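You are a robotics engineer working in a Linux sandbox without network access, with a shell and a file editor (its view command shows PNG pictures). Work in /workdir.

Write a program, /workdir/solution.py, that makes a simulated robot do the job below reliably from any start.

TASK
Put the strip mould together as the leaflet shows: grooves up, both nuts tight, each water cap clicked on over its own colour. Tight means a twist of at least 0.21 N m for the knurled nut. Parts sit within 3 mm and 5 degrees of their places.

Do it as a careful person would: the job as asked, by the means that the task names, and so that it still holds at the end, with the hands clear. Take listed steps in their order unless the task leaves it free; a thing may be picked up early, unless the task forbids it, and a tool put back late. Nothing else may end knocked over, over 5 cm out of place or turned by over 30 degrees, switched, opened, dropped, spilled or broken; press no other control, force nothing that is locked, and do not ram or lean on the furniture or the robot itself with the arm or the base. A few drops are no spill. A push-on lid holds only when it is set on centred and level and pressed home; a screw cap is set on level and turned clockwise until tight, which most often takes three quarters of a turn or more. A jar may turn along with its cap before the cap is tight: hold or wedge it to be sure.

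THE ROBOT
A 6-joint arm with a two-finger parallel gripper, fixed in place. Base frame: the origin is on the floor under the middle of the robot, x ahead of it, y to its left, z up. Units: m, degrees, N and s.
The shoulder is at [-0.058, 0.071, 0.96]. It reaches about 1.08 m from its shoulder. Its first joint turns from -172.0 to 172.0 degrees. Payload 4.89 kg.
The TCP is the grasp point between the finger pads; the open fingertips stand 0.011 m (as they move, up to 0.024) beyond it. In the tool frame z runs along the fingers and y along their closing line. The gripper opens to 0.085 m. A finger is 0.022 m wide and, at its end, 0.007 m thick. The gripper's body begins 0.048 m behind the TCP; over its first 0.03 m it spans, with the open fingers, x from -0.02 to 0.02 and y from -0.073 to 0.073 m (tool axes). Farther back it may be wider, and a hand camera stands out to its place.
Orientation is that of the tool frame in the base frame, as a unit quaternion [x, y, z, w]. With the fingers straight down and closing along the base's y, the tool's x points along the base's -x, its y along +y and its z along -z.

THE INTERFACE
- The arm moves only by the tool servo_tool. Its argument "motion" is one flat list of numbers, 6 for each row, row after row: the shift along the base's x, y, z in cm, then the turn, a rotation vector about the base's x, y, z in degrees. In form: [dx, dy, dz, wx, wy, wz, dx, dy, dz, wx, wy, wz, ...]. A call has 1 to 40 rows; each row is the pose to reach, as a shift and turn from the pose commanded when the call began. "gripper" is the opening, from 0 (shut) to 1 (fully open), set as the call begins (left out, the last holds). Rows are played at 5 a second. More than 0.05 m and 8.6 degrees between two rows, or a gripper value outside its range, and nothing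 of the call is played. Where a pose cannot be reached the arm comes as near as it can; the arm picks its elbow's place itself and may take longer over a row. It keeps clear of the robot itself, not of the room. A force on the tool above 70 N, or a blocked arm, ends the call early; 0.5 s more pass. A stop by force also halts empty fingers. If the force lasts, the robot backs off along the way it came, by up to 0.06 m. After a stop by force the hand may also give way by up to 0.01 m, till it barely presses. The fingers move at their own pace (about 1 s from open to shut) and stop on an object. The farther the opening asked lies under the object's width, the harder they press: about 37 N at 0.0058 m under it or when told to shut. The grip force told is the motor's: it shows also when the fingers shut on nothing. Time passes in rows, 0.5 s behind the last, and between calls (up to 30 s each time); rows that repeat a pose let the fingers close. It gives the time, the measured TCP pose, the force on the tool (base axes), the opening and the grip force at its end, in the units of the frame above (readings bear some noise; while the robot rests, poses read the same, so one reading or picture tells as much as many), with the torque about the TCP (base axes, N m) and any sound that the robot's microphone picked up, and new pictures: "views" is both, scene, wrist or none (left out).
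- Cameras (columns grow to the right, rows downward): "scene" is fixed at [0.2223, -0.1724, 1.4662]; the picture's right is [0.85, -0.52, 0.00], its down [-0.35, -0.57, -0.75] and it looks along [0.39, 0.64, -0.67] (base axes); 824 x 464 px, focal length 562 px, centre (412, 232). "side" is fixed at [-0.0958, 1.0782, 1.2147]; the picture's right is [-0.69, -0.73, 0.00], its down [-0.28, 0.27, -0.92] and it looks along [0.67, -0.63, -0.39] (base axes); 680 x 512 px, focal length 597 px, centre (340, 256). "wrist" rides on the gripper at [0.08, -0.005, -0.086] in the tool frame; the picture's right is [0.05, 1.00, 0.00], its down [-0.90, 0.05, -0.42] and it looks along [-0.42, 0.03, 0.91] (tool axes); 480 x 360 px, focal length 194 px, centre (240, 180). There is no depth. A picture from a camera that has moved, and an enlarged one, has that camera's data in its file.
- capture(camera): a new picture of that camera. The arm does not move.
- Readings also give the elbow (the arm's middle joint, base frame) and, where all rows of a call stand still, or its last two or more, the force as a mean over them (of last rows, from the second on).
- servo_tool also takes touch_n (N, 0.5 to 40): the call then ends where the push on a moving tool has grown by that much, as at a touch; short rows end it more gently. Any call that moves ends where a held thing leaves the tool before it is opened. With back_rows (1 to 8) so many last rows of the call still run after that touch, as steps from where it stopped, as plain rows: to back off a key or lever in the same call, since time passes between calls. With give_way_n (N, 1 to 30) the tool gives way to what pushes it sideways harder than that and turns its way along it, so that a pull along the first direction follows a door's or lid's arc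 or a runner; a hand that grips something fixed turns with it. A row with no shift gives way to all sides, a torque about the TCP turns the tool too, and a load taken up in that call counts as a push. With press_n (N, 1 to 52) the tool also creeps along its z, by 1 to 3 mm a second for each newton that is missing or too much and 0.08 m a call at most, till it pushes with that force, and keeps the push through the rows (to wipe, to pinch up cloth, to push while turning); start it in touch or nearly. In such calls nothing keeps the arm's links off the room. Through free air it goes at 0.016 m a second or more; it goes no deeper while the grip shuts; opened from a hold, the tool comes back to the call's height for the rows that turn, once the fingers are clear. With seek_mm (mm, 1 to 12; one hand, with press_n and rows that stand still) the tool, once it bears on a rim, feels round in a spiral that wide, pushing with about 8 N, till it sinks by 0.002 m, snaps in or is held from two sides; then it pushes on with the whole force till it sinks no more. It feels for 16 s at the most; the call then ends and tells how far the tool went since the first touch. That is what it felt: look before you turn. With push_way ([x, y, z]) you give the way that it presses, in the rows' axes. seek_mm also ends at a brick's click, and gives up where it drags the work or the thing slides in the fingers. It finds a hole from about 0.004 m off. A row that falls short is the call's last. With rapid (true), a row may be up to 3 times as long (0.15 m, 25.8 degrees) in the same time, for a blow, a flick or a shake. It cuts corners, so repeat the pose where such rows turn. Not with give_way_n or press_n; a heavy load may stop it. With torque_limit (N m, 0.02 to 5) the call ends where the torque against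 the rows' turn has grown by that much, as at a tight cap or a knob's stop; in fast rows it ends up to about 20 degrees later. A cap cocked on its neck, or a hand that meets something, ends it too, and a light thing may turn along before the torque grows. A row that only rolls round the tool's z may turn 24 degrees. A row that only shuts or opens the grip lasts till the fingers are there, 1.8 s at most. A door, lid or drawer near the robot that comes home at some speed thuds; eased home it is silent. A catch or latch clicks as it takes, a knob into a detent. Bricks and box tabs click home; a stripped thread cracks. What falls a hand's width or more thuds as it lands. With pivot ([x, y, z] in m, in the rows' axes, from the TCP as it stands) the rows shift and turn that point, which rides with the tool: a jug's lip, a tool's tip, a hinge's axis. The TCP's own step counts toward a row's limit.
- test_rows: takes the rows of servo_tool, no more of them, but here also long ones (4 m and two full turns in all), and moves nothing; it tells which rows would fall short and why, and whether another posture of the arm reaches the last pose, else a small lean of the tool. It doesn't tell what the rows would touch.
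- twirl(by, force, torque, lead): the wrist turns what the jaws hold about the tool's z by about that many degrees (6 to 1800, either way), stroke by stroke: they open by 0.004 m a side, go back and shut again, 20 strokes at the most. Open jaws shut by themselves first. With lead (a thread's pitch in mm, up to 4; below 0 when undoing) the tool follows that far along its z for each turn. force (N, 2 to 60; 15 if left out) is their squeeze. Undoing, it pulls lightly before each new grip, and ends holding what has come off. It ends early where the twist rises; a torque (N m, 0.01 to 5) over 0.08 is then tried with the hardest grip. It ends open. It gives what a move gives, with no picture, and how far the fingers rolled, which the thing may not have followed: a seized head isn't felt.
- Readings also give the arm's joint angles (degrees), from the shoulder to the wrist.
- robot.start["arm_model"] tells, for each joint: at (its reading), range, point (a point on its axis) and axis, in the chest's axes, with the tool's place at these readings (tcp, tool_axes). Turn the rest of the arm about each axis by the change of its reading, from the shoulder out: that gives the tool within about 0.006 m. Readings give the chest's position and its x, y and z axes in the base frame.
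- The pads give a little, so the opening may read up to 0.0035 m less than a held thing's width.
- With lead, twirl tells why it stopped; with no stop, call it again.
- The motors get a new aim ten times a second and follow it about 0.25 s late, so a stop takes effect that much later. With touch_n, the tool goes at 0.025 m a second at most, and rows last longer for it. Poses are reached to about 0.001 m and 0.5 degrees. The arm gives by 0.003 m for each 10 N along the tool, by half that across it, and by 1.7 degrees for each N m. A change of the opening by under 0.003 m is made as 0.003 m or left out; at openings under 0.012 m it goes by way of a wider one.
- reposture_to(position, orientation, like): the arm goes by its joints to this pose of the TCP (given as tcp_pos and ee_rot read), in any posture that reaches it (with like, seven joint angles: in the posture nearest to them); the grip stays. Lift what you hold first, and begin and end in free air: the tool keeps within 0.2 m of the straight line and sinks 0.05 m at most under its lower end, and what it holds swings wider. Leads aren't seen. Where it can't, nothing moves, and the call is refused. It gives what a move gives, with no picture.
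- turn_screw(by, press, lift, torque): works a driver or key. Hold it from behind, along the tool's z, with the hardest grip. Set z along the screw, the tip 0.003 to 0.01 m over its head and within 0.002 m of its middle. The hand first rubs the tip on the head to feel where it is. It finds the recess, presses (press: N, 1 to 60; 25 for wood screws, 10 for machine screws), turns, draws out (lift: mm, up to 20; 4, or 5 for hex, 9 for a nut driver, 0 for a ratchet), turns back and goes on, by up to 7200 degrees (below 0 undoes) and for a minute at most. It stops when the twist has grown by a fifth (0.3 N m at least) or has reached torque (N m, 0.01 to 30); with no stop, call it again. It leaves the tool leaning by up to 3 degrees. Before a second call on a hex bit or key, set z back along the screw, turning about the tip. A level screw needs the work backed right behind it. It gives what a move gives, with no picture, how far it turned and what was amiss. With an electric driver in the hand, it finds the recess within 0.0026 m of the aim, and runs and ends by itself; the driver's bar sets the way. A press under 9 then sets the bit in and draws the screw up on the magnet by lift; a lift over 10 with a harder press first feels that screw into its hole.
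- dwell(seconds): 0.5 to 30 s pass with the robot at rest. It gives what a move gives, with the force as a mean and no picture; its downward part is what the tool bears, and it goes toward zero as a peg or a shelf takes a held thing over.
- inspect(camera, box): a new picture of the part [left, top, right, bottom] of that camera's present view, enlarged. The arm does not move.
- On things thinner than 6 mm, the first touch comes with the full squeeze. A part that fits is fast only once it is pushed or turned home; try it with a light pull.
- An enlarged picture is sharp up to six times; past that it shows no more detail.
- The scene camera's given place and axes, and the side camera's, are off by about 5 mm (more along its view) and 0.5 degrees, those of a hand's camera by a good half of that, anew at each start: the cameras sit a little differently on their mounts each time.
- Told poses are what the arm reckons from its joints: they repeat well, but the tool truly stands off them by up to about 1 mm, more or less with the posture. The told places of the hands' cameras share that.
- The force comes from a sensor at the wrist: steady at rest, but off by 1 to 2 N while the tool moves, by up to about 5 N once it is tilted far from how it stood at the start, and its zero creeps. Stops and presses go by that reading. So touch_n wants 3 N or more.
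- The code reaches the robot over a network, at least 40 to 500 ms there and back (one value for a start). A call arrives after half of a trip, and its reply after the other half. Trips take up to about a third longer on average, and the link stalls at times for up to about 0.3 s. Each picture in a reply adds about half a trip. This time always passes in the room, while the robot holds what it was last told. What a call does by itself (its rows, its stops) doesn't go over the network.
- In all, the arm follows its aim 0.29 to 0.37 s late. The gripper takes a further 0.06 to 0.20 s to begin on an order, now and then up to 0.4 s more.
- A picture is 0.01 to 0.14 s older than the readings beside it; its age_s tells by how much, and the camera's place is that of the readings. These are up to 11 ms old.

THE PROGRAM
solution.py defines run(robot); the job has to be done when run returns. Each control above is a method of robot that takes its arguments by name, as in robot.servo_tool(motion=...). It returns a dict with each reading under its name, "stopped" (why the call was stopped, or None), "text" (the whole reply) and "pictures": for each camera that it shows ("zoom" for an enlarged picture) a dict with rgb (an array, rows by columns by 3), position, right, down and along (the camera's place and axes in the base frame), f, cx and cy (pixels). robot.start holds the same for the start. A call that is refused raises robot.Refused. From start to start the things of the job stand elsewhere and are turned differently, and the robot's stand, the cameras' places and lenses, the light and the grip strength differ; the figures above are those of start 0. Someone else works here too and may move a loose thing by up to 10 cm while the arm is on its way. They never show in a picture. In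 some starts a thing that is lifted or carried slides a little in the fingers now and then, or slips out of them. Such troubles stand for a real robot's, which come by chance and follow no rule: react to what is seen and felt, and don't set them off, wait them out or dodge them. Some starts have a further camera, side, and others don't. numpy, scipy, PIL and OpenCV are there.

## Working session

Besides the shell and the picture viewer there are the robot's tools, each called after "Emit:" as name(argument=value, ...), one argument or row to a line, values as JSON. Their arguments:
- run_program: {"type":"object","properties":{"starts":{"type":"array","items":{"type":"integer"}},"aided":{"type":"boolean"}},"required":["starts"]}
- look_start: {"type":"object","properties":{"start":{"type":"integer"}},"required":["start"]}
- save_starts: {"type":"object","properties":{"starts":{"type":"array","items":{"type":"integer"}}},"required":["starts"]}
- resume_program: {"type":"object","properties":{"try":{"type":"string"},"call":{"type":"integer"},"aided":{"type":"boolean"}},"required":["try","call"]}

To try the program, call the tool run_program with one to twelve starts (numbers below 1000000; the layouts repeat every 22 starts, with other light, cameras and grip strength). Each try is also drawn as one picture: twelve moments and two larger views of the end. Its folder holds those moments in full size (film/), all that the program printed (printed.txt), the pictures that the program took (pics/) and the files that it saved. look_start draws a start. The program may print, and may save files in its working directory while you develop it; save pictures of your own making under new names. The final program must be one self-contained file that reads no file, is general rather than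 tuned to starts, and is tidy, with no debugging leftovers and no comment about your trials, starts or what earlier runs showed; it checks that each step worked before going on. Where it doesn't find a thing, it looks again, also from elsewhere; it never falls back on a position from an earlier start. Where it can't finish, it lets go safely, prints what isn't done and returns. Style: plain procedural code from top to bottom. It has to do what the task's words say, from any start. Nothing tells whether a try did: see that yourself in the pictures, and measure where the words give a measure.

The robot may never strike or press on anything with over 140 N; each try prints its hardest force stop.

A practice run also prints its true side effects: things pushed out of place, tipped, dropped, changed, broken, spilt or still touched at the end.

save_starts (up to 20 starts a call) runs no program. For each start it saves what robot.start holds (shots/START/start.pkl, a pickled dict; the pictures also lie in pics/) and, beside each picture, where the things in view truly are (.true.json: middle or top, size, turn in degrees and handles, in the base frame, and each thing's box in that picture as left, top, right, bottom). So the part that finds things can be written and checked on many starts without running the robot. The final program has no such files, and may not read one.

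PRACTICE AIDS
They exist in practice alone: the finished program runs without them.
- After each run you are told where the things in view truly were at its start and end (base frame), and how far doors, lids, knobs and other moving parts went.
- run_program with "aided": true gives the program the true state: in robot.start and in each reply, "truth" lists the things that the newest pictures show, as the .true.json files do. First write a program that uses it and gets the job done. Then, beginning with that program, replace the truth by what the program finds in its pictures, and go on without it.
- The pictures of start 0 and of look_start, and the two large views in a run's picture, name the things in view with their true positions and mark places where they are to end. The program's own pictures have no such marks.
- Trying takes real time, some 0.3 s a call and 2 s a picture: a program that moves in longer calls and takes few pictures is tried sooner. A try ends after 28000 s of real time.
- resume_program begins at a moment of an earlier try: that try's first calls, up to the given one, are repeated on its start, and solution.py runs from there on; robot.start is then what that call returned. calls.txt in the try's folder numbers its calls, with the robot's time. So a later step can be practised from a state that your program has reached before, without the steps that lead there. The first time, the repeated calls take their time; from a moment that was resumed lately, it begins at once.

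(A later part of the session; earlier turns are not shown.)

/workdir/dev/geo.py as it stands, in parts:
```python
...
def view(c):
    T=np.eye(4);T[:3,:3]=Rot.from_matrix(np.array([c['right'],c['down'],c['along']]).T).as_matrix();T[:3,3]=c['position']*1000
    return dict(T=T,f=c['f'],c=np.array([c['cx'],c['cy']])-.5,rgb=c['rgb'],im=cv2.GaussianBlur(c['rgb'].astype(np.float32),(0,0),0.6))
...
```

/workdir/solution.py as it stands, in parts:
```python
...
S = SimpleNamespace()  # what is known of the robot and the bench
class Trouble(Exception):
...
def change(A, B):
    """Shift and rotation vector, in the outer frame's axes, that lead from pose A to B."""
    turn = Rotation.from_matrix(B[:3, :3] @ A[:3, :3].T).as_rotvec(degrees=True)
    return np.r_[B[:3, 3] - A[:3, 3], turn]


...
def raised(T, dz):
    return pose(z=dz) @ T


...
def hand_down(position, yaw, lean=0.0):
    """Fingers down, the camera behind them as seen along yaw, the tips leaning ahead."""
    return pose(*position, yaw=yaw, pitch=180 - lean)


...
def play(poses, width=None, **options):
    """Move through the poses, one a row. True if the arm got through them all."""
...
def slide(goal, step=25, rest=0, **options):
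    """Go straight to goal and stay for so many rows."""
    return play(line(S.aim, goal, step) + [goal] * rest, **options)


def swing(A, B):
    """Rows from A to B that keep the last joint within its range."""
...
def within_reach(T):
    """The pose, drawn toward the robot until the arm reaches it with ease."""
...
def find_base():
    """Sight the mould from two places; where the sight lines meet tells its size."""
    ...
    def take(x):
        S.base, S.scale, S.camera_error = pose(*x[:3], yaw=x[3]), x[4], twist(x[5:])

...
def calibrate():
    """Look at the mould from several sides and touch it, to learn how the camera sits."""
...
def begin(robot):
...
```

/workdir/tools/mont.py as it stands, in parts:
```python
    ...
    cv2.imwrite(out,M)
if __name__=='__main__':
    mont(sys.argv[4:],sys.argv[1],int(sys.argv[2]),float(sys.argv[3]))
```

```bash
cd /workdir && cat src/40_vision.py src/50_base.py dev/devhooks.py dev/e4.py
```

```text
# ---------------------------------------------------------------- pictures

def as_view(picture, on_hand):
    camera = pose(*np.array(picture["position"]) * 1000)
    axes = np.c_[picture["right"], picture["down"], picture["along"]]
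    camera[:3, :3] = Rotation.from_matrix(axes).as_matrix()
    return SimpleNamespace(rgb=picture["rgb"], told=camera, f=picture["f"],
                           centre=np.array([picture["cx"], picture["cy"]]) - 0.5,
                           hand=S.hand if on_hand else None, width=S.width)


def camera_of(view):
    return view.told if view.hand is None else view.told @ S.camera_error


def project(view, points):
    q = apply(inv(camera_of(view)), points)
    return view.centre + view.f * q[..., :2] / np.maximum(q[..., 2:], 1e-3)


def rays(view, pixels):
    flat = (np.asarray(pixels, float) - view.centre) / view.f
    return np.concatenate([flat, np.ones_like(flat[..., :1])], -1) @ camera_of(view)[:3, :3].T


def pixels_per_mm(view, point):
    return view.f / max(apply(inv(camera_of(view)), point)[2], 30)


def in_picture(view, pixels, margin=3):
    return ((pixels > margin) & (pixels < np.array(view.rgb.shape[1::-1]) - 1 - margin)).all(-1)


def sample(image, pixels):
    """Interpolated values of an image at an array of pixels."""
    flat = pixels.reshape(-1, 2).astype(np.float32)
    padded = np.resize(flat, (-(-len(flat) // 1000), 1000, 2))
    values = cv2.remap(image, padded, None, cv2.INTER_LINEAR, borderMode=cv2.BORDER_REPLICATE)
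    return values.reshape(-1, *image.shape[2:])[:len(flat)].reshape(*pixels.shape[:-1], *image.shape[2:])


def mosaic(camera, zoom, low, high):
    """One enlarged picture, put together from as many tiles as cover the box low..high."""
    size = np.array(S.robot.start["pictures"][camera]["rgb"].shape[1::-1])
    tile = (size / zoom).astype(int)
    low, high = np.clip(low, 0, size), np.clip(high, 0, size)
    count = np.clip(np.ceil((high - low) / tile), 1, int(zoom)).astype(int)
    origin = np.clip((low + high - count * tile) // 2, 0, size - count * tile).astype(int)
    tiles = [[S.robot.inspect(camera=camera, box=np.r_[origin + tile * (i, j),
                                                       origin + tile * (i + 1, j + 1)].tolist())
              ["pictures"]["zoom"] for i in range(count[0])] for j in range(count[1])]
    view = as_view(tiles[0][0], camera == "wrist")
    view.rgb = np.vstack([np.hstack([t["rgb"] for t in row]) for row in tiles])
    dev_view(view)  #dev
    return view


def look(points, tiles=1):
    """The sharpest wrist picture of these points that takes no more than so many tiles."""
    S.lens.told = S.hand @ S.mount
    size = np.array(S.lens.rgb.shape[1::-1])
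    pixels = np.clip(project(S.lens, points), 0, size)
    low, high = pixels.min(0) - 3, pixels.max(0) + 3
    for zoom in (6, 5, 4, 3, 2, 1.5, 1):
        count = np.ceil(np.minimum(high - low, size) * zoom / size)
        if count.prod() <= tiles and count.max() <= zoom:
            return mosaic("wrist", zoom, low, high)


def behind_hand(view, points):
    """Which points the gripper hides."""
    if view.hand is None:
        return np.zeros(len(points), bool)
    balls = hand_balls(view.width)[:-2]
    eye = camera_of(view)[:3, 3]
    centres = apply(view.hand, balls[:, :3]) - eye
    length = norm(points - eye, axis=1)[:, None]
    along = unit(points - eye) @ centres.T
    nearest = np.minimum(along, length)
    return ((centres ** 2).sum(1) - 2 * along * nearest + nearest ** 2 < (balls[:, 3] + 1) ** 2).any(1)


def visible_edges(kind, T, view, others=(), step=1.0):
    """The thing's edge points and directions (own frame) that show in the view."""
    eye = camera_of(view)[:3, 3]
    points, ways = edges(kind, step, apply(inv(T), eye))
    world = apply(T, points)
    keep = in_picture(view, project(view, world)) & (outside(kind, points) < 0.1)
    keep &= ~behind_hand(view, world)
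    for other, place in [(kind, T), *others]:
        if keep.any() and norm(place[:3, 3] - world[keep], axis=1).min() < 260:
            sight = (world[keep, None] + unit(eye - world[keep])[:, None]
                     * np.geomspace(0.4, 90, 30)[:, None])
            keep[keep] = outside(other, apply(inv(place), sight)).min(1) > -0.08
    return points[keep], ways[keep]


def edge_normals(view, points, ways):
    pixels = project(view, points)
    tangents = unit(project(view, points + 0.1 * ways) - pixels)
    return pixels, tangents[..., ::-1] * [1, -1]


def edges_across(view, pixels, normals, reach):
    """Where the picture has edges along each normal (in pixels), and how clear they are."""
    if not hasattr(view, "smooth"):
        view.smooth = cv2.GaussianBlur(view.rgb.astype(np.float32), (0, 0), 0.6)
    across = np.arange(-reach - 2, reach + 3)
    grid = (pixels[:, None, None] + normals[:, None, None] * across[:, None, None]
            + (normals[:, ::-1] * [1, -1])[:, None, None] * np.arange(-2, 3)[:, None])
    profile = sample(view.smooth, grid).mean(2)
    slope = norm(profile[:, 2:] - profile[:, :-2], axis=2)
    before, here, after = slope[:, :-2], slope[:, 1:-1], slope[:, 2:]
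    peak = (here > before) & (here >= after)
    peak &= here > 0.3 * ndimage.maximum_filter1d(here, 7, axis=1)
    offset = across[2:-2] + peak * 0.5 * (before - after) / np.minimum(before - 2 * here + after, -1e-6)
    return offset, peak * here ** 2 / (here ** 2 + 8 ** 2)


def fit(kind, T, views, freedom, others=(), blur=2.0, axes=np.eye(3)):
    """Refine a thing's pose so that its edges lie on those in the views.

    freedom: how far it may shift along and turn about the given axes (0 holds it).
    Returns the pose and the share of its edges that are borne out.
    """
    freedom = np.array(freedom, float)
    free = np.flatnonzero(freedom)
    pivot = pose(*apply(T, middle(kind)))
    pivot[:3, :3] = axes
    local = inv(pivot) @ T
    step = np.clip(extent(kind).max() / 150, 0.7, 2.0)
    x, score, seen = np.zeros(6), 0.0, []
    blurs = [b for b in (4, 2, 1, 0.5, 0.25) if b <= blur] + [0.15]
    for round_, spread in enumerate(blurs):
        T = pivot @ twist(x) @ local
        if round_ in (0, len(blurs) - 2):
            seen = [(view, *visible_edges(kind, T, view, others, step)) for view in views]
            seen = [entry for entry in seen if len(entry[1]) >= 12]
        if not seen:
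            return T, 0.0
        terms = []
        for view, points, ways in seen:
            world = apply(T, points)
            sigma = max(0.7, spread * pixels_per_mm(view, world.mean(0)))
            pixels, normals = edge_normals(view, world, ways @ T[:3, :3].T)
            moves = [project(view, apply(pivot @ twist(x + 0.01 * np.eye(6)[i]) @ local, points))
                     for i in free]
            slopes = ((np.array(moves) - pixels) * normals).sum(2).T / 0.01
            terms.append((*edges_across(view, pixels, normals, int(2.5 * sigma) + 3), slopes, sigma))
        dx = np.zeros(len(free))
        for _ in range(8):
            A = np.diag(1 / freedom[free] ** 2)
            b = -A @ (x[free] + dx)
            support = []
            for offset, clearness, slopes, sigma in terms:
                miss = offset - (slopes @ dx)[:, None]
                pull = clearness * np.exp(-0.5 * (miss / sigma) ** 2)
                total = pull.sum(1)
                weight = total / (total + 0.3) / sigma ** 2
                A += slopes.T @ (slopes * weight[:, None])
                b += slopes.T @ (weight * (pull * miss).sum(1) / (total + 1e-9))
                support.append(pull.max(1))
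            dx += np.linalg.solve(A, b)
        x[free] += dx
        score = np.concatenate(support).mean()
    return pivot @ twist(x) @ local, score


def edge_field(view, low, high, shrink):
    """Edge directions (as doubled angles, length up to 1) in a box of the picture."""
    crop = view.rgb[low[1]:high[1], low[0]:high[0]].astype(np.float32)
    crop = cv2.GaussianBlur(crop, (0, 0), max(0.6, 0.25 * shrink))
    gx, gy = cv2.Sobel(crop, -1, 1, 0) / 4, cv2.Sobel(crop, -1, 0, 1) / 4
    xx, xy, yy = (gx * gx).sum(2), (gx * gy).sum(2), (gy * gy).sum(2)
    field = np.dstack([xx - yy, 2 * xy]) / (xx + yy + 12 ** 2)[..., None]
    return cv2.GaussianBlur(field, (0, 0), max(0.5, 0.5 * shrink))


def search(kind, guesses, views, reach, step, others=()):
    """Among the guesses, each shifted level by up to reach, the pose that matches best."""
    ticks = np.arange(-round(reach / step), round(reach / step) + 1) * step
    shifts = np.array([(x, y, 0) for x in ticks for y in ticks])
    spacing = np.clip(extent(kind).max() / 40, 2, 8)
    sums, counts = np.zeros((len(guesses), len(shifts))), np.full((len(guesses), 1), 10.0)
    for view in views:
        around = np.vstack([apply(T, corners(kind)) for T in guesses])
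        around = project(view, around[:, None] + shifts[[0, len(ticks) - 1, -len(ticks), -1]])
        size = view.rgb.shape[1::-1]
        low = np.clip(around.min((0, 1)) - 8, 0, size).astype(int)
        high = np.clip(around.max((0, 1)) + 8, 0, size).astype(int)
        if (high - low).min() < 8:
            continue
        field = edge_field(view, low, high, step * pixels_per_mm(view, guesses[0][:3, 3]))
        field[[0, -1]] = field[:, [0, -1]] = 0
        for i, T in enumerate(guesses):
            points, ways = visible_edges(kind, T, view, others, spacing)
            if len(points):
                world = apply(T, points)
                nx, ny = edge_normals(view, world, ways @ T[:3, :3].T)[1].T
                found = sample(field, project(view, world + shifts[:, None]) - low)
                sums[i] += (found * np.c_[nx * nx - ny * ny, 2 * nx * ny]).sum((1, 2))
                counts[i] += len(points)
    i, j = np.unravel_index(np.argmax(sums / counts), sums.shape)
    return pose(*shifts[j]) @ guesses[i]


def hues(rgb, grey):
    """Log ratios of red to green and of green to blue; grey is the picture's neutral tint."""
    r, g, b = np.moveaxis(np.log((rgb + 8.0) / grey), -1, 0)
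    return r - g, g - b


def colour_masks(rgb, grey):
    """Which pixels have which of the kit's colours."""
    warm, yellow = hues(rgb, grey)
    return {"red": (warm > 0.4) & (yellow < 0.45 * warm),
            "blue": (warm + yellow < -0.45) & (yellow < -0.2),
            "copper": (warm > 0.28) & (yellow > 0.45 * warm) & (yellow < 2.2 * warm),
            "brass": (yellow > 0.35) & (yellow > 1.7 * warm),
            "wood": (warm > 0.1) & (yellow > 0.2),
            "plain": (abs(warm) < 0.28) & (abs(yellow) < 0.35)}


def tint(view):
    grey = np.median(view.rgb[:view.rgb.shape[0] * 2 // 3:4, ::4].reshape(-1, 3), axis=0) + 8.0
    return np.sqrt(grey / grey.mean())


# ---------------------------------------------------------------- finding the mould

def spot_base(view):
    """The mould's pose in one picture, guessed from its red collars and proved by its edges."""
    warm, yellow = hues(cv2.GaussianBlur(view.rgb, (0, 0), 0.8), tint(view))
    red = ((warm > 0.3) & (yellow < 0.6 * warm)).astype(np.uint8)
    red = cv2.morphologyEx(red, cv2.MORPH_CLOSE, np.ones((3, 3)))
    boxes = cv2.connectedComponentsWithStats(red)[2][1:]
    boxes = sorted((box for box in boxes if box[4] >= 12), key=lambda box: -box[4])[:30]
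    eye = camera_of(view)[:3, 3]
    blue = [(x, y, 8) for x in (-140, -83, -33, 33, 83, 140) for y in (-63, -52)]
    blue += [(x, y, 16) for x in (-85, -35, 35, 85) for y in (-19, 19)]
    grey = [(x, y, 20) for x in (-138, -124, 124, 138) for y in (-22, 22)]
    grey += [(-38, 0, 20), (38, 0, 20), (-12, -54, 8), (12, -54, 8)]
    blueness = -(warm + yellow).astype(np.float32)
    guesses = []
    for one, two in permutations(boxes, 2):
        a, b = rays(view, [box[:2] + box[2:4] / 2 - 0.5 for box in (one, two)])
        if max(a[2], b[2]) > -0.1:
            continue
        a, b = a / -a[2], b / -b[2]
        for (x1, y), (x2, _) in combinations(NIPPLES, 2):
            collar = eye + a * S.scale * (x2 - x1) / (norm(b - a) + 1e-9)
            if 12 < max(one[2:4]) / pixels_per_mm(view, collar) < 34:
                T = pose(*collar, yaw=heading(b - a)) @ pose(*-S.scale * np.array([x1, y, 15]))
                on_blue, on_grey = (sample(blueness, project(view, apply(T, S.scale * np.array(p))))
                                    for p in (blue, grey))
                guesses.append((np.clip(on_blue[:, None] - on_grey, -0.3, 0.3).mean(), T))
    best, best_score = None, 0.42
    for contrast, T in sorted(guesses, key=lambda guess: -guess[0])[:3]:
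        if contrast > 0.19:
            T, score = fit("base", T, [view], [30, 30, 30, 0, 0, 5], blur=4)
            dev('spot', contrast, score, T[:3, 3].round())  #dev
            if score > best_score:
                best, best_score = T, score
    return best


def within_reach(T):
    """The pose, drawn toward the robot until the arm reaches it with ease."""
    inward = np.r_[unit((S.shoulder - T[:3, 3])[:2]), 0]
    for _ in range(60):
        if slack(T) > 10:
            break
        near = norm(forearm_end(T) - S.shoulder) < 400
        T = pose(*inward * (-10 if near else 10)) @ T
    return T


def find_base():
    """Sight the mould from two places; where the sight lines meet tells its size."""
    size = S.robot.start["pictures"]["scene"]["rgb"].shape[1::-1]
    height = S.hand[2, 3] + 60
    view = mosaic("scene", 2, (0, 0), size)
    first = spot_base(view)
    for bearing in (20, -20, 55, -55):
        if first is None:
            T = hand_down(apply(pose(*S.shoulder[:2], height, yaw=bearing), [430, 0, 0]), bearing, 10)
            slide(raised(S.aim, height - S.aim[2, 3]))
            play(swing(S.aim, T) + [T])
            view = mosaic("wrist", 2, (0, 0), S.lens.rgb.shape[1::-1])
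            first = spot_base(view)
    if first is None:
        raise Trouble("the mould is not to be seen")
    first_eye = camera_of(view)[:3, 3]
    for aside in (0, 150, -150):
        T = first @ hand_down([aside, -110, max(270, S.aim[2, 3] - first[2, 3])], 90)
        T = within_reach(T)
        slide(raised(S.aim, T[2, 3] - S.aim[2, 3]), width=85)
        play(swing(S.aim, T) + [T])
        view = mosaic("wrist", 2, (0, 0), S.lens.rgb.shape[1::-1])
        second, eye = spot_base(view), camera_of(view)[:3, 3]
        if second is not None and norm(eye - first_eye) > 100:
            apart = (second[:3, 3] - eye) - (first[:3, 3] - first_eye)
            S.scale = (first_eye - eye) @ apart / (apart @ apart)
            S.base = pose(*eye + S.scale * (second[:3, 3] - eye), yaw=heading(second[:, 0]))
            dev('base', S.scale, S.base[:3, 3], heading(S.base[:, 0]))  #dev
            return
    raise Trouble("the mould is not to be seen from the hand")


def adjust(sightings, touched=None):
    """The mould's pose and size and the camera's seat that explain all the sightings."""
    marks = np.array([(x, y, z) for x in (-130, -45, 45, 130) for y, z in ((-56, 18), (25, 19))])

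    def take(x):
        S.base, S.scale, S.camera_error = pose(*x[:3], yaw=x[3]), x[4], twist(x[5:])

    def misses(x):
        take(x)
        terms = [x[5:] / [30, 30, 30, 4, 4, 4]]
        for view, in_camera in sightings:
            seen = apply(in_camera, marks)
            pixels = view.centre + view.f * seen[:, :2] / seen[:, 2:]
            miss = project(view, apply(S.base, marks * S.scale)) - pixels
            terms.append((miss * seen[:, 2:] / view.f)[in_picture(view, pixels)].ravel())
        if touched is not None:
            terms.append([10 * (x[2] + 20 * S.scale - touched)])
        return np.concatenate(terms)

    start = np.r_[S.base[:3, 3], heading(S.base[:, 0]), S.scale, change(np.eye(4), S.camera_error)]
    result = least_squares(misses, start, loss="soft_l1", f_scale=0.3, x_scale="jac")
    take(result.x)
    dev('adjust', result.x.round(3), 'rms', np.sqrt((result.fun[6:] ** 2).mean()).round(3))  #dev


def calibrate():
    """Look at the mould from several sides and touch it, to learn how the camera sits."""
    sightings = []
    for x, y, z, yaw in ((0, -40, 200, 90), (0, -45, 110, 90), (0, -55, 125, 35),
                         (0, -55, 125, 145), (-70, -60, 130, 100), (70, -60, 130, 80)):
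        T = within_reach(S.base @ hand_down([x, y, z], yaw))
        play(swing(S.aim, T) + [T] * 2)
        view = look(apply(S.base, corners("base")), tiles=4)
        guess = search("base", [S.base], [view], 10, 1.5)
        T, score = fit("base", guess, [view], [10, 10, 20, 1, 1, 2], blur=4)
        dev('calib', round(score, 2), change(S.base, T).round(2))  #dev
        if score > 0.4:
            in_camera = inv(camera_of(view)) @ T
            in_camera[:3, 3] /= S.scale
            sightings.append((view, in_camera))
        if len(sightings) >= 2:
            adjust(sightings)
    if len(sightings) < 4:
        raise Trouble("the mould is not seen clearly enough")
    on_land = S.base @ hand_down(np.array([38, 0, 20]) * S.scale + [0, 0, tip_length(0)], 90)
    slide(raised(on_land, 70), width=0, rest=3)
    slide(raised(on_land, 14))
    if slide(raised(on_land, -14), step=2, touch_n=4):
        raise Trouble("the mould is not felt where it is seen")
    slide(raised(S.aim, -1.2), rest=2)
    adjust(sightings, S.hand[2, 3] - tip_length(0))
    S.table = S.base[2, 3]
    slide(raised(on_land, 70))


def begin(robot):
    S.__dict__.clear()
    S.robot = robot
    note(robot.start)
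    read_arm(robot.start)
    S.aim = S.hand.copy()
    S.scale, S.camera_error = 1.0, np.eye(4)
    S.lens = as_view(robot.start["pictures"]["wrist"], True)
    S.mount = inv(S.hand) @ S.lens.told


import pickle, time, traceback
np.set_printoptions(suppress=True, precision=2, linewidth=200)
DEV = SimpleNamespace(n=0, t0=time.time(), moves=True, save=True)
def dev(*a):
    print('  ', *[round(float(x), 3) if isinstance(x, (float, np.floating)) else x for x in a])
STD = ('clock', 'tcp_pos', 'ee_rot', 'wrist_force', 'torque', 'width', 'grip_force', 'joint angles', 'elbow', 'chest position', 'chest axes', 'mean force', "joints allow a turn about the tool's z of")
def dev_move(batch, options):
    r = S.reply
    extra = [l[:170] for l in r['text'].split('\n') if l.split(':')[0] not in STD]
    if DEV.moves or extra:
        print('      mv t=%.0f n=%d' % (r['clock'], len(batch)), {k: (round(v, 3) if isinstance(v, float) else v) for k, v in options.items()}, 'p', S.hand[:3, 3].round(1), 'err', change(batch[-1], S.hand).round(2), 'F', S.force.round(1), 'T', r['torque'], 'w %.1f g %.0f' % (S.width, r['grip_force']), *extra)
def dev_view(view):
    DEV.n += 1
    view.n = DEV.n
    if DEV.save:
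        d = dict(vars(view)); d['rgb'] = cv2.imencode('.jpg', view.rgb, [cv2.IMWRITE_JPEG_QUALITY, 97, cv2.IMWRITE_JPEG_SAMPLING_FACTOR, cv2.IMWRITE_JPEG_SAMPLING_FACTOR_444])[1]
        d['state'] = dev_state()
        with open('views.pkl', 'ab') as f: pickle.dump(d, f)
    print('      view', DEV.n, view.rgb.shape[:2], 'f', round(view.f), 'real %.0f' % (time.time() - DEV.t0))
def dev_state():
    return {k: v for k, v in vars(S).items() if k not in ('robot', 'lens', 'reply', 'views', 'clutter', 'bare', 'tree')}


def run(robot):
    begin(robot)
    find_base()
    calibrate()
    for x in (540, 360, 180, 0, -180, -360, -540):
        T = within_reach(S.base @ hand_down([x, -80, 290], 90, 10))
        if x == 540: slide(raised(S.aim, T[2, 3] - S.aim[2, 3]), width=85)
        play(swing(S.aim, T) + [T], width=85)
        mosaic("wrist", 3, (0, 0), (480, 360 if abs(x) < 200 else 240))
```

```bash
cd /workdir && cat tools/mont.py tools/util.py && ls runs/008_start0 && cat > tools/views.py <<'EOF'
import pickle, cv2, numpy as np, sys
from types import SimpleNamespace
def load_views(run):
    out = []
    with open(run + '/views.pkl', 'rb') as f:
        while True:
            try: d = pickle.load(f)
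            except EOFError: break
            d['jpg'] = d['rgb']
            d['rgb'] = cv2.imdecode(d['rgb'], 1)
            out.append(SimpleNamespace(**d))
    return out
if __name__ == '__main__':
    run, out, cols, w = sys.argv[1], sys.argv[2], int(sys.argv[3]), int(sys.argv[4])
    vs = {v.n: v for v in load_views(run)}
    ims = []
    for a in sys.argv[5:]:
        for n in (range(int(a.split('-')[0]), int(a.split('-')[1]) + 1) if '-' in a else [int(a)]):
            im = vs[n].rgb[..., ::-1]
            s = min(w / im.shape[1], w * 0.75 / im.shape[0])
            im = cv2.resize(im, None, fx=s, fy=s, interpolation=cv2.INTER_AREA)
            c = np.zeros((int(w * .75) + 1, w + 1, 3), np.uint8); c[:im.shape[0], :im.shape[1]] = im
            cv2.putText(c, str(n), (4, 16), 0, 0.6, (0, 255, 255), 2)
            ims.append(c)
    while len(ims) % cols: ims.append(0 * ims[0])
    cv2.imwrite(out, np.vstack([np.hstack(ims[i:i + cols]) for i in range(0, len(ims), cols)]))
EOF
python3 tools/views.py runs/008_start0 /tmp/a.png 3 640 9-15
```

```text
import sys,cv2,numpy as np
def mont(files,out,cols=2,scale=1.0,label=True):
    ims=[cv2.imread(f) if isinstance(f,str) else f for f in files]
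    h=max(i.shape[0] for i in ims);w=max(i.shape[1] for i in ims)
    rows=(len(ims)+cols-1)//cols
    M=np.zeros((rows*h,cols*w,3),np.uint8)
    for k,i in enumerate(ims):
        i=i.copy()
        if label and isinstance(files[k],str): cv2.putText(i,files[k].split('/')[-1][:-4],(3,14),0,0.5,(0,255,255),1)
        M[k//cols*h:k//cols*h+i.shape[0],k%cols*w:k%cols*w+i.shape[1]]=i
    if scale!=1: M=cv2.resize(M,None,fx=scale,fy=scale,interpolation=cv2.INTER_AREA if scale<1 else cv2.INTER_CUBIC)
    cv2.imwrite(out,M)
if __name__=='__main__':
    mont(sys.argv[4:],sys.argv[1],int(sys.argv[2]),float(sys.argv[3]))
import json,cv2,numpy as np,glob,pickle
def loadpic(path):
    path=path.replace('.png','').replace('.json','')
    c=json.load(open(path+'.json'))
    c={k:(np.array(v) if isinstance(v,list) else v) for k,v in c.items()}
    c['rgb']=cv2.imread(path+'.png')[:,:,::-1].copy()
    return c
def proj(c,X):
    v=(np.asarray(X)-c['position'])@np.array([c['right'],c['down'],c['along']]).T
    return np.stack([c['cx']+c['f']*v[...,0]/v[...,2],c['cy']+c['f']*v[...,1]/v[...,2]],-1)
def rect(c,O,yaw,xr,yr,res=0.25):
    ex=np.array([np.cos(np.radians(yaw)),np.sin(np.radians(yaw)),0]);ey=np.array([-ex[1],ex[0],0])
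    xs=np.arange(xr[0],xr[1],res);ys=np.arange(yr[1],yr[0],-res)
    X=np.array(O)+xs[None,:,None]*ex*1e-3+ys[:,None,None]*ey*1e-3
    uv=(proj(c,X)-0.5).astype(np.float32)
    im=cv2.remap(c['rgb'],uv[...,0],uv[...,1],cv2.INTER_CUBIC)[:,:,::-1].copy()
    for x in range(int(np.ceil(xr[0]/10))*10,xr[1],10):
        u=int((x-xr[0])/res);cv2.line(im,(u,0),(u,8),(0,255,255));cv2.putText(im,str(x),(u-10,20),0,0.35,(0,255,255))
        for y in range(int(np.ceil(yr[0]/10))*10,yr[1],10):
            v=int((yr[1]-y)/res);cv2.circle(im,(u,v),1,(0,255,0),-1);cv2.putText(im,str(y),(0,v),0,0.35,(0,255,255))
    return im
def truth(i):
    T={}
    for f in glob.glob(f'/workdir/shots/{i}/pics/000_*.true.json'):
        for t in json.load(open(f))['things']: T[(t['name'],tuple(t['centre']))]=t
    return [T[k] for k in sorted(T)]
calls.txt
film
film.png
pics
printed.txt
solution.py
views.pkl
```

View /tmp/a.png

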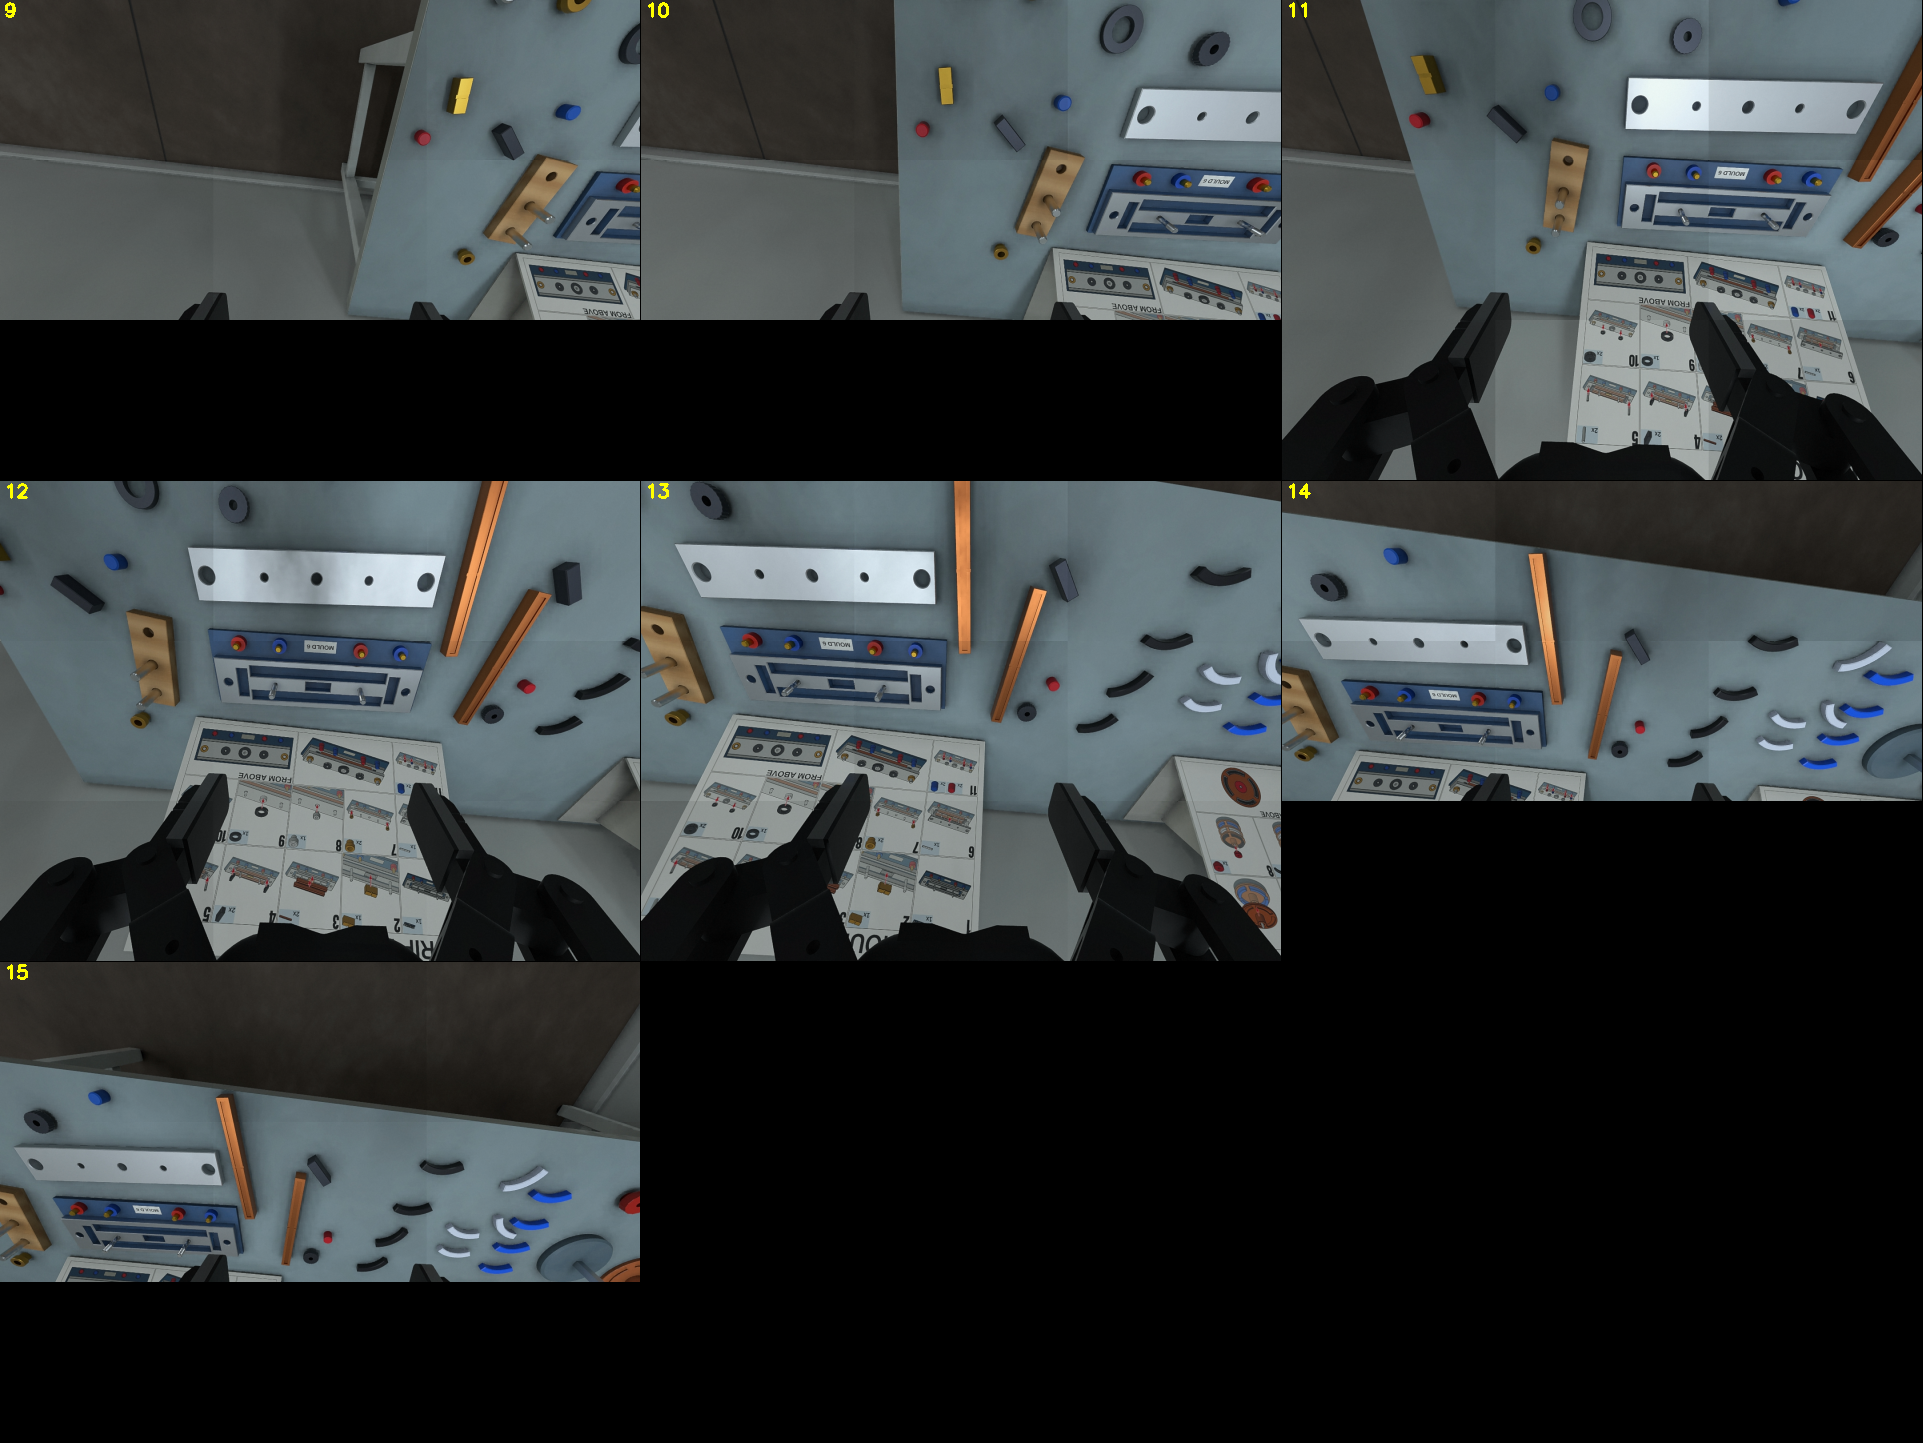

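```bash
cd /workdir && python3 - <<'EOF'
import cv2, numpy as np
ims=[]
for i in range(24):
    im=cv2.imread(f'shots/{i}/pics/000_scene.png'); im=cv2.resize(im,(480,270),interpolation=cv2.INTER_AREA); cv2.putText(im,str(i),(4,20),0,0.7,(0,255,255),2); ims.append(im)
cv2.imwrite('/tmp/a.png',np.vstack([np.hstack(ims[i:i+4]) for i in range(0,24,4)]))
EOF
```

```text
(no output)
```

View /tmp/a.png

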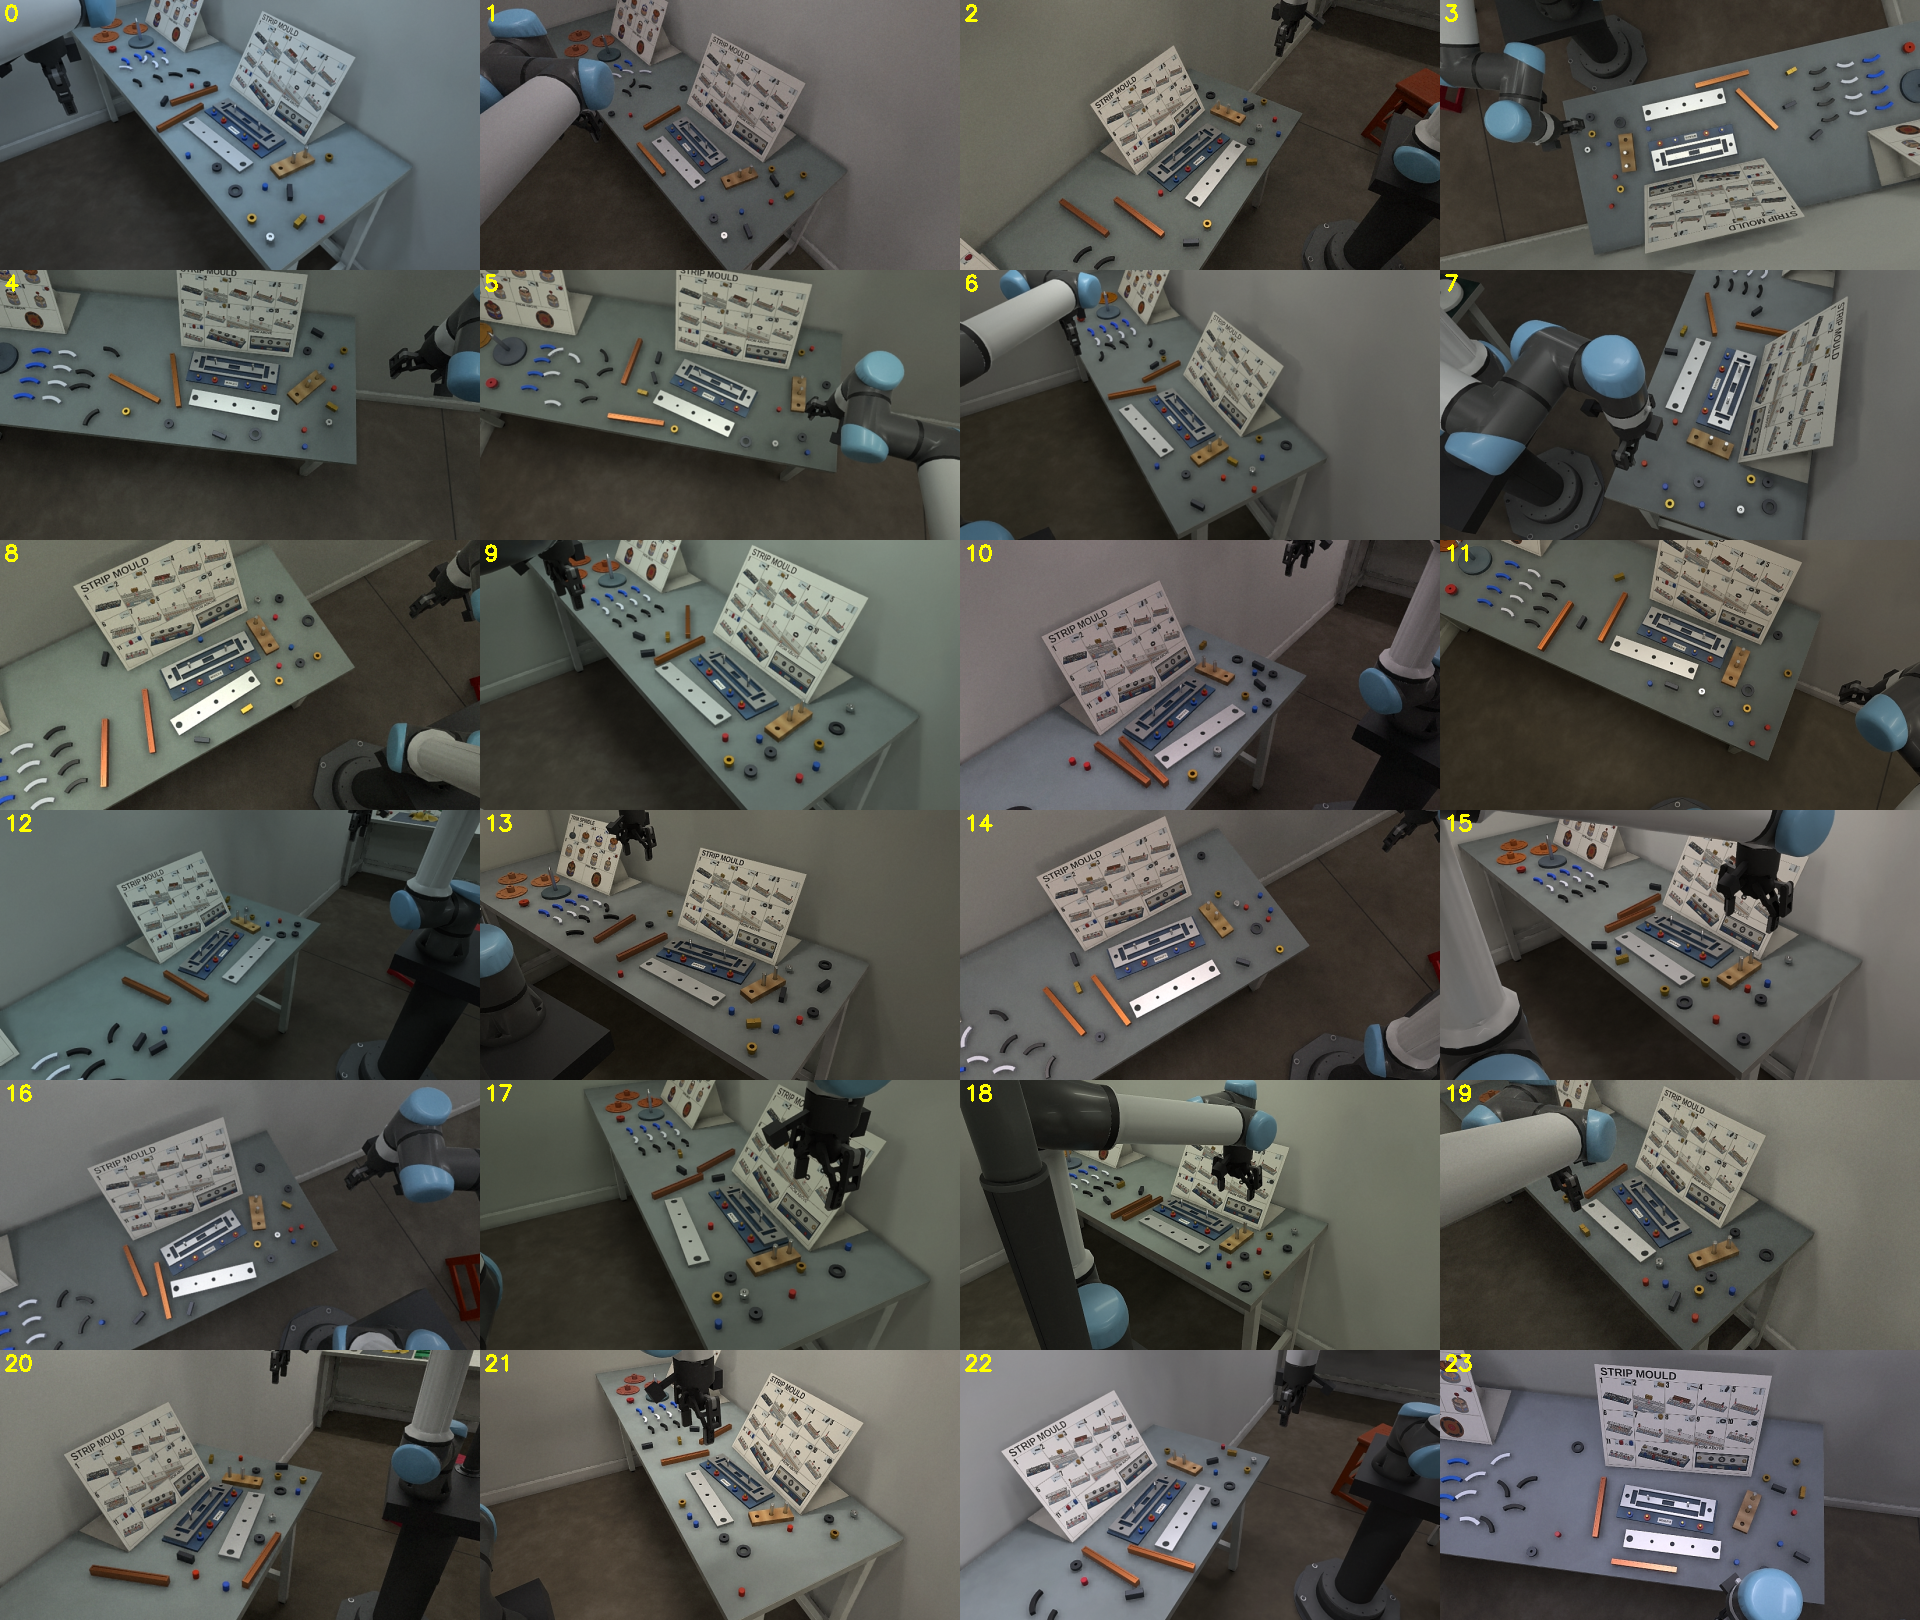

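```bash
cd /workdir && python3 - <<'EOF'
import re
p='src/40_vision.py'; s=open(p).read()
s=s.replace('''def mosaic(camera, zoom, low, high):''','''def joined(tiles, axis):
    """Pictures set side by side, their exposures matched along the seams."""
    whole = tiles[0].astype(np.float32)
    for tile in tiles[1:]:
        gain = np.median((whole.take([-2, -1], axis).sum((axis, 2)) + 6)
                         / (tile.take([0, 1], axis).sum((axis, 2)) + 6))
        whole = np.concatenate([whole, tile * np.float32(gain)], axis)
    return whole


def mosaic(camera, zoom, low, high):''')
s=s.replace('''    view.rgb = np.vstack([np.hstack([t["rgb"] for t in row]) for row in tiles])
''','''    rows = [joined([tile["rgb"] for tile in row], 1) for row in tiles]
    view.rgb = joined(rows, 0).round().clip(0, 255).astype(np.uint8)
''')
open(p,'w').write(s)
EOF
cat > dev/devhooks.py <<'EOF'
import pickle, time, traceback, sys
np.set_printoptions(suppress=True, precision=2, linewidth=200)
DEV = SimpleNamespace(n=0, t0=time.time(), moves=True, save=True, log=None)
def devlog(*a):
    if DEV.log is None: DEV.log = open('dev.log', 'a')
    print(*a, file=DEV.log, flush=True)
def dev(*a):
    devlog('  ', *[round(float(x), 3) if isinstance(x, (float, np.floating)) else x for x in a])
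STD = ('clock', 'tcp_pos', 'ee_rot', 'wrist_force', 'torque', 'width', 'grip_force', 'joint angles', 'elbow', 'chest position', 'chest axes', 'mean force', "joints allow a turn about the tool's z of")
def dev_move(batch, options):
    r = S.reply
    extra = [l[:220] for l in r['text'].split('\n') if l.split(':')[0] not in STD]
    B = inv(S.base) if hasattr(S, 'base') else np.eye(4)
    devlog('      mv t=%.0f n=%d' % (r['clock'], len(batch)), {k: (round(v, 3) if isinstance(v, float) else v) for k, v in options.items()}, 'p', (B @ S.hand)[:3, 3].round(1), 'err', change(B @ batch[-1], B @ S.hand).round(2), 'F', (B[:3, :3] @ S.force).round(1), 'T', (B[:3, :3] @ r['torque']).round(2), 'w %.1f g %.0f' % (S.width, r['grip_force']), *extra)
def dev_view(view):
    DEV.n += 1
    view.n = DEV.n
    if DEV.save:
        d = dict(vars(view)); d['rgb'] = cv2.imencode('.jpg', view.rgb, [cv2.IMWRITE_JPEG_QUALITY, 97, cv2.IMWRITE_JPEG_SAMPLING_FACTOR, cv2.IMWRITE_JPEG_SAMPLING_FACTOR_444])[1]
        d['state'] = dev_state()
        with open('views.pkl', 'ab') as f: pickle.dump(d, f)
    devlog('      view', DEV.n, view.rgb.shape[:2], 'f', round(view.f), 'real %.0f' % (time.time() - DEV.t0))
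def dev_state():
    return {k: v for k, v in vars(S).items() if k not in ('robot', 'lens', 'reply', 'views', 'clutter', 'bare', 'tree', 'ground')}
EOF
cat > dev/e5.py <<'EOF'


def run(robot):
    begin(robot)
    find_base()
    calibrate()
    slide(raised(S.aim, S.table + 280 - S.aim[2, 3]), width=85)
    for x, y in ((0, -30), (330, 30), (330, -170), (110, -170), (-110, -170), (-330, -170), (-330, 30)):
        T = within_reach(S.base @ hand_down([x, y, 280], 90))
        play(swing(S.aim, T) + [T], width=85)
        mosaic("wrist", 3, (0, 0), (480, 360))
EOF
cat src/[1-5]0*.py dev/devhooks.py dev/e5.py > solution.py
```

```text
(no output)
```

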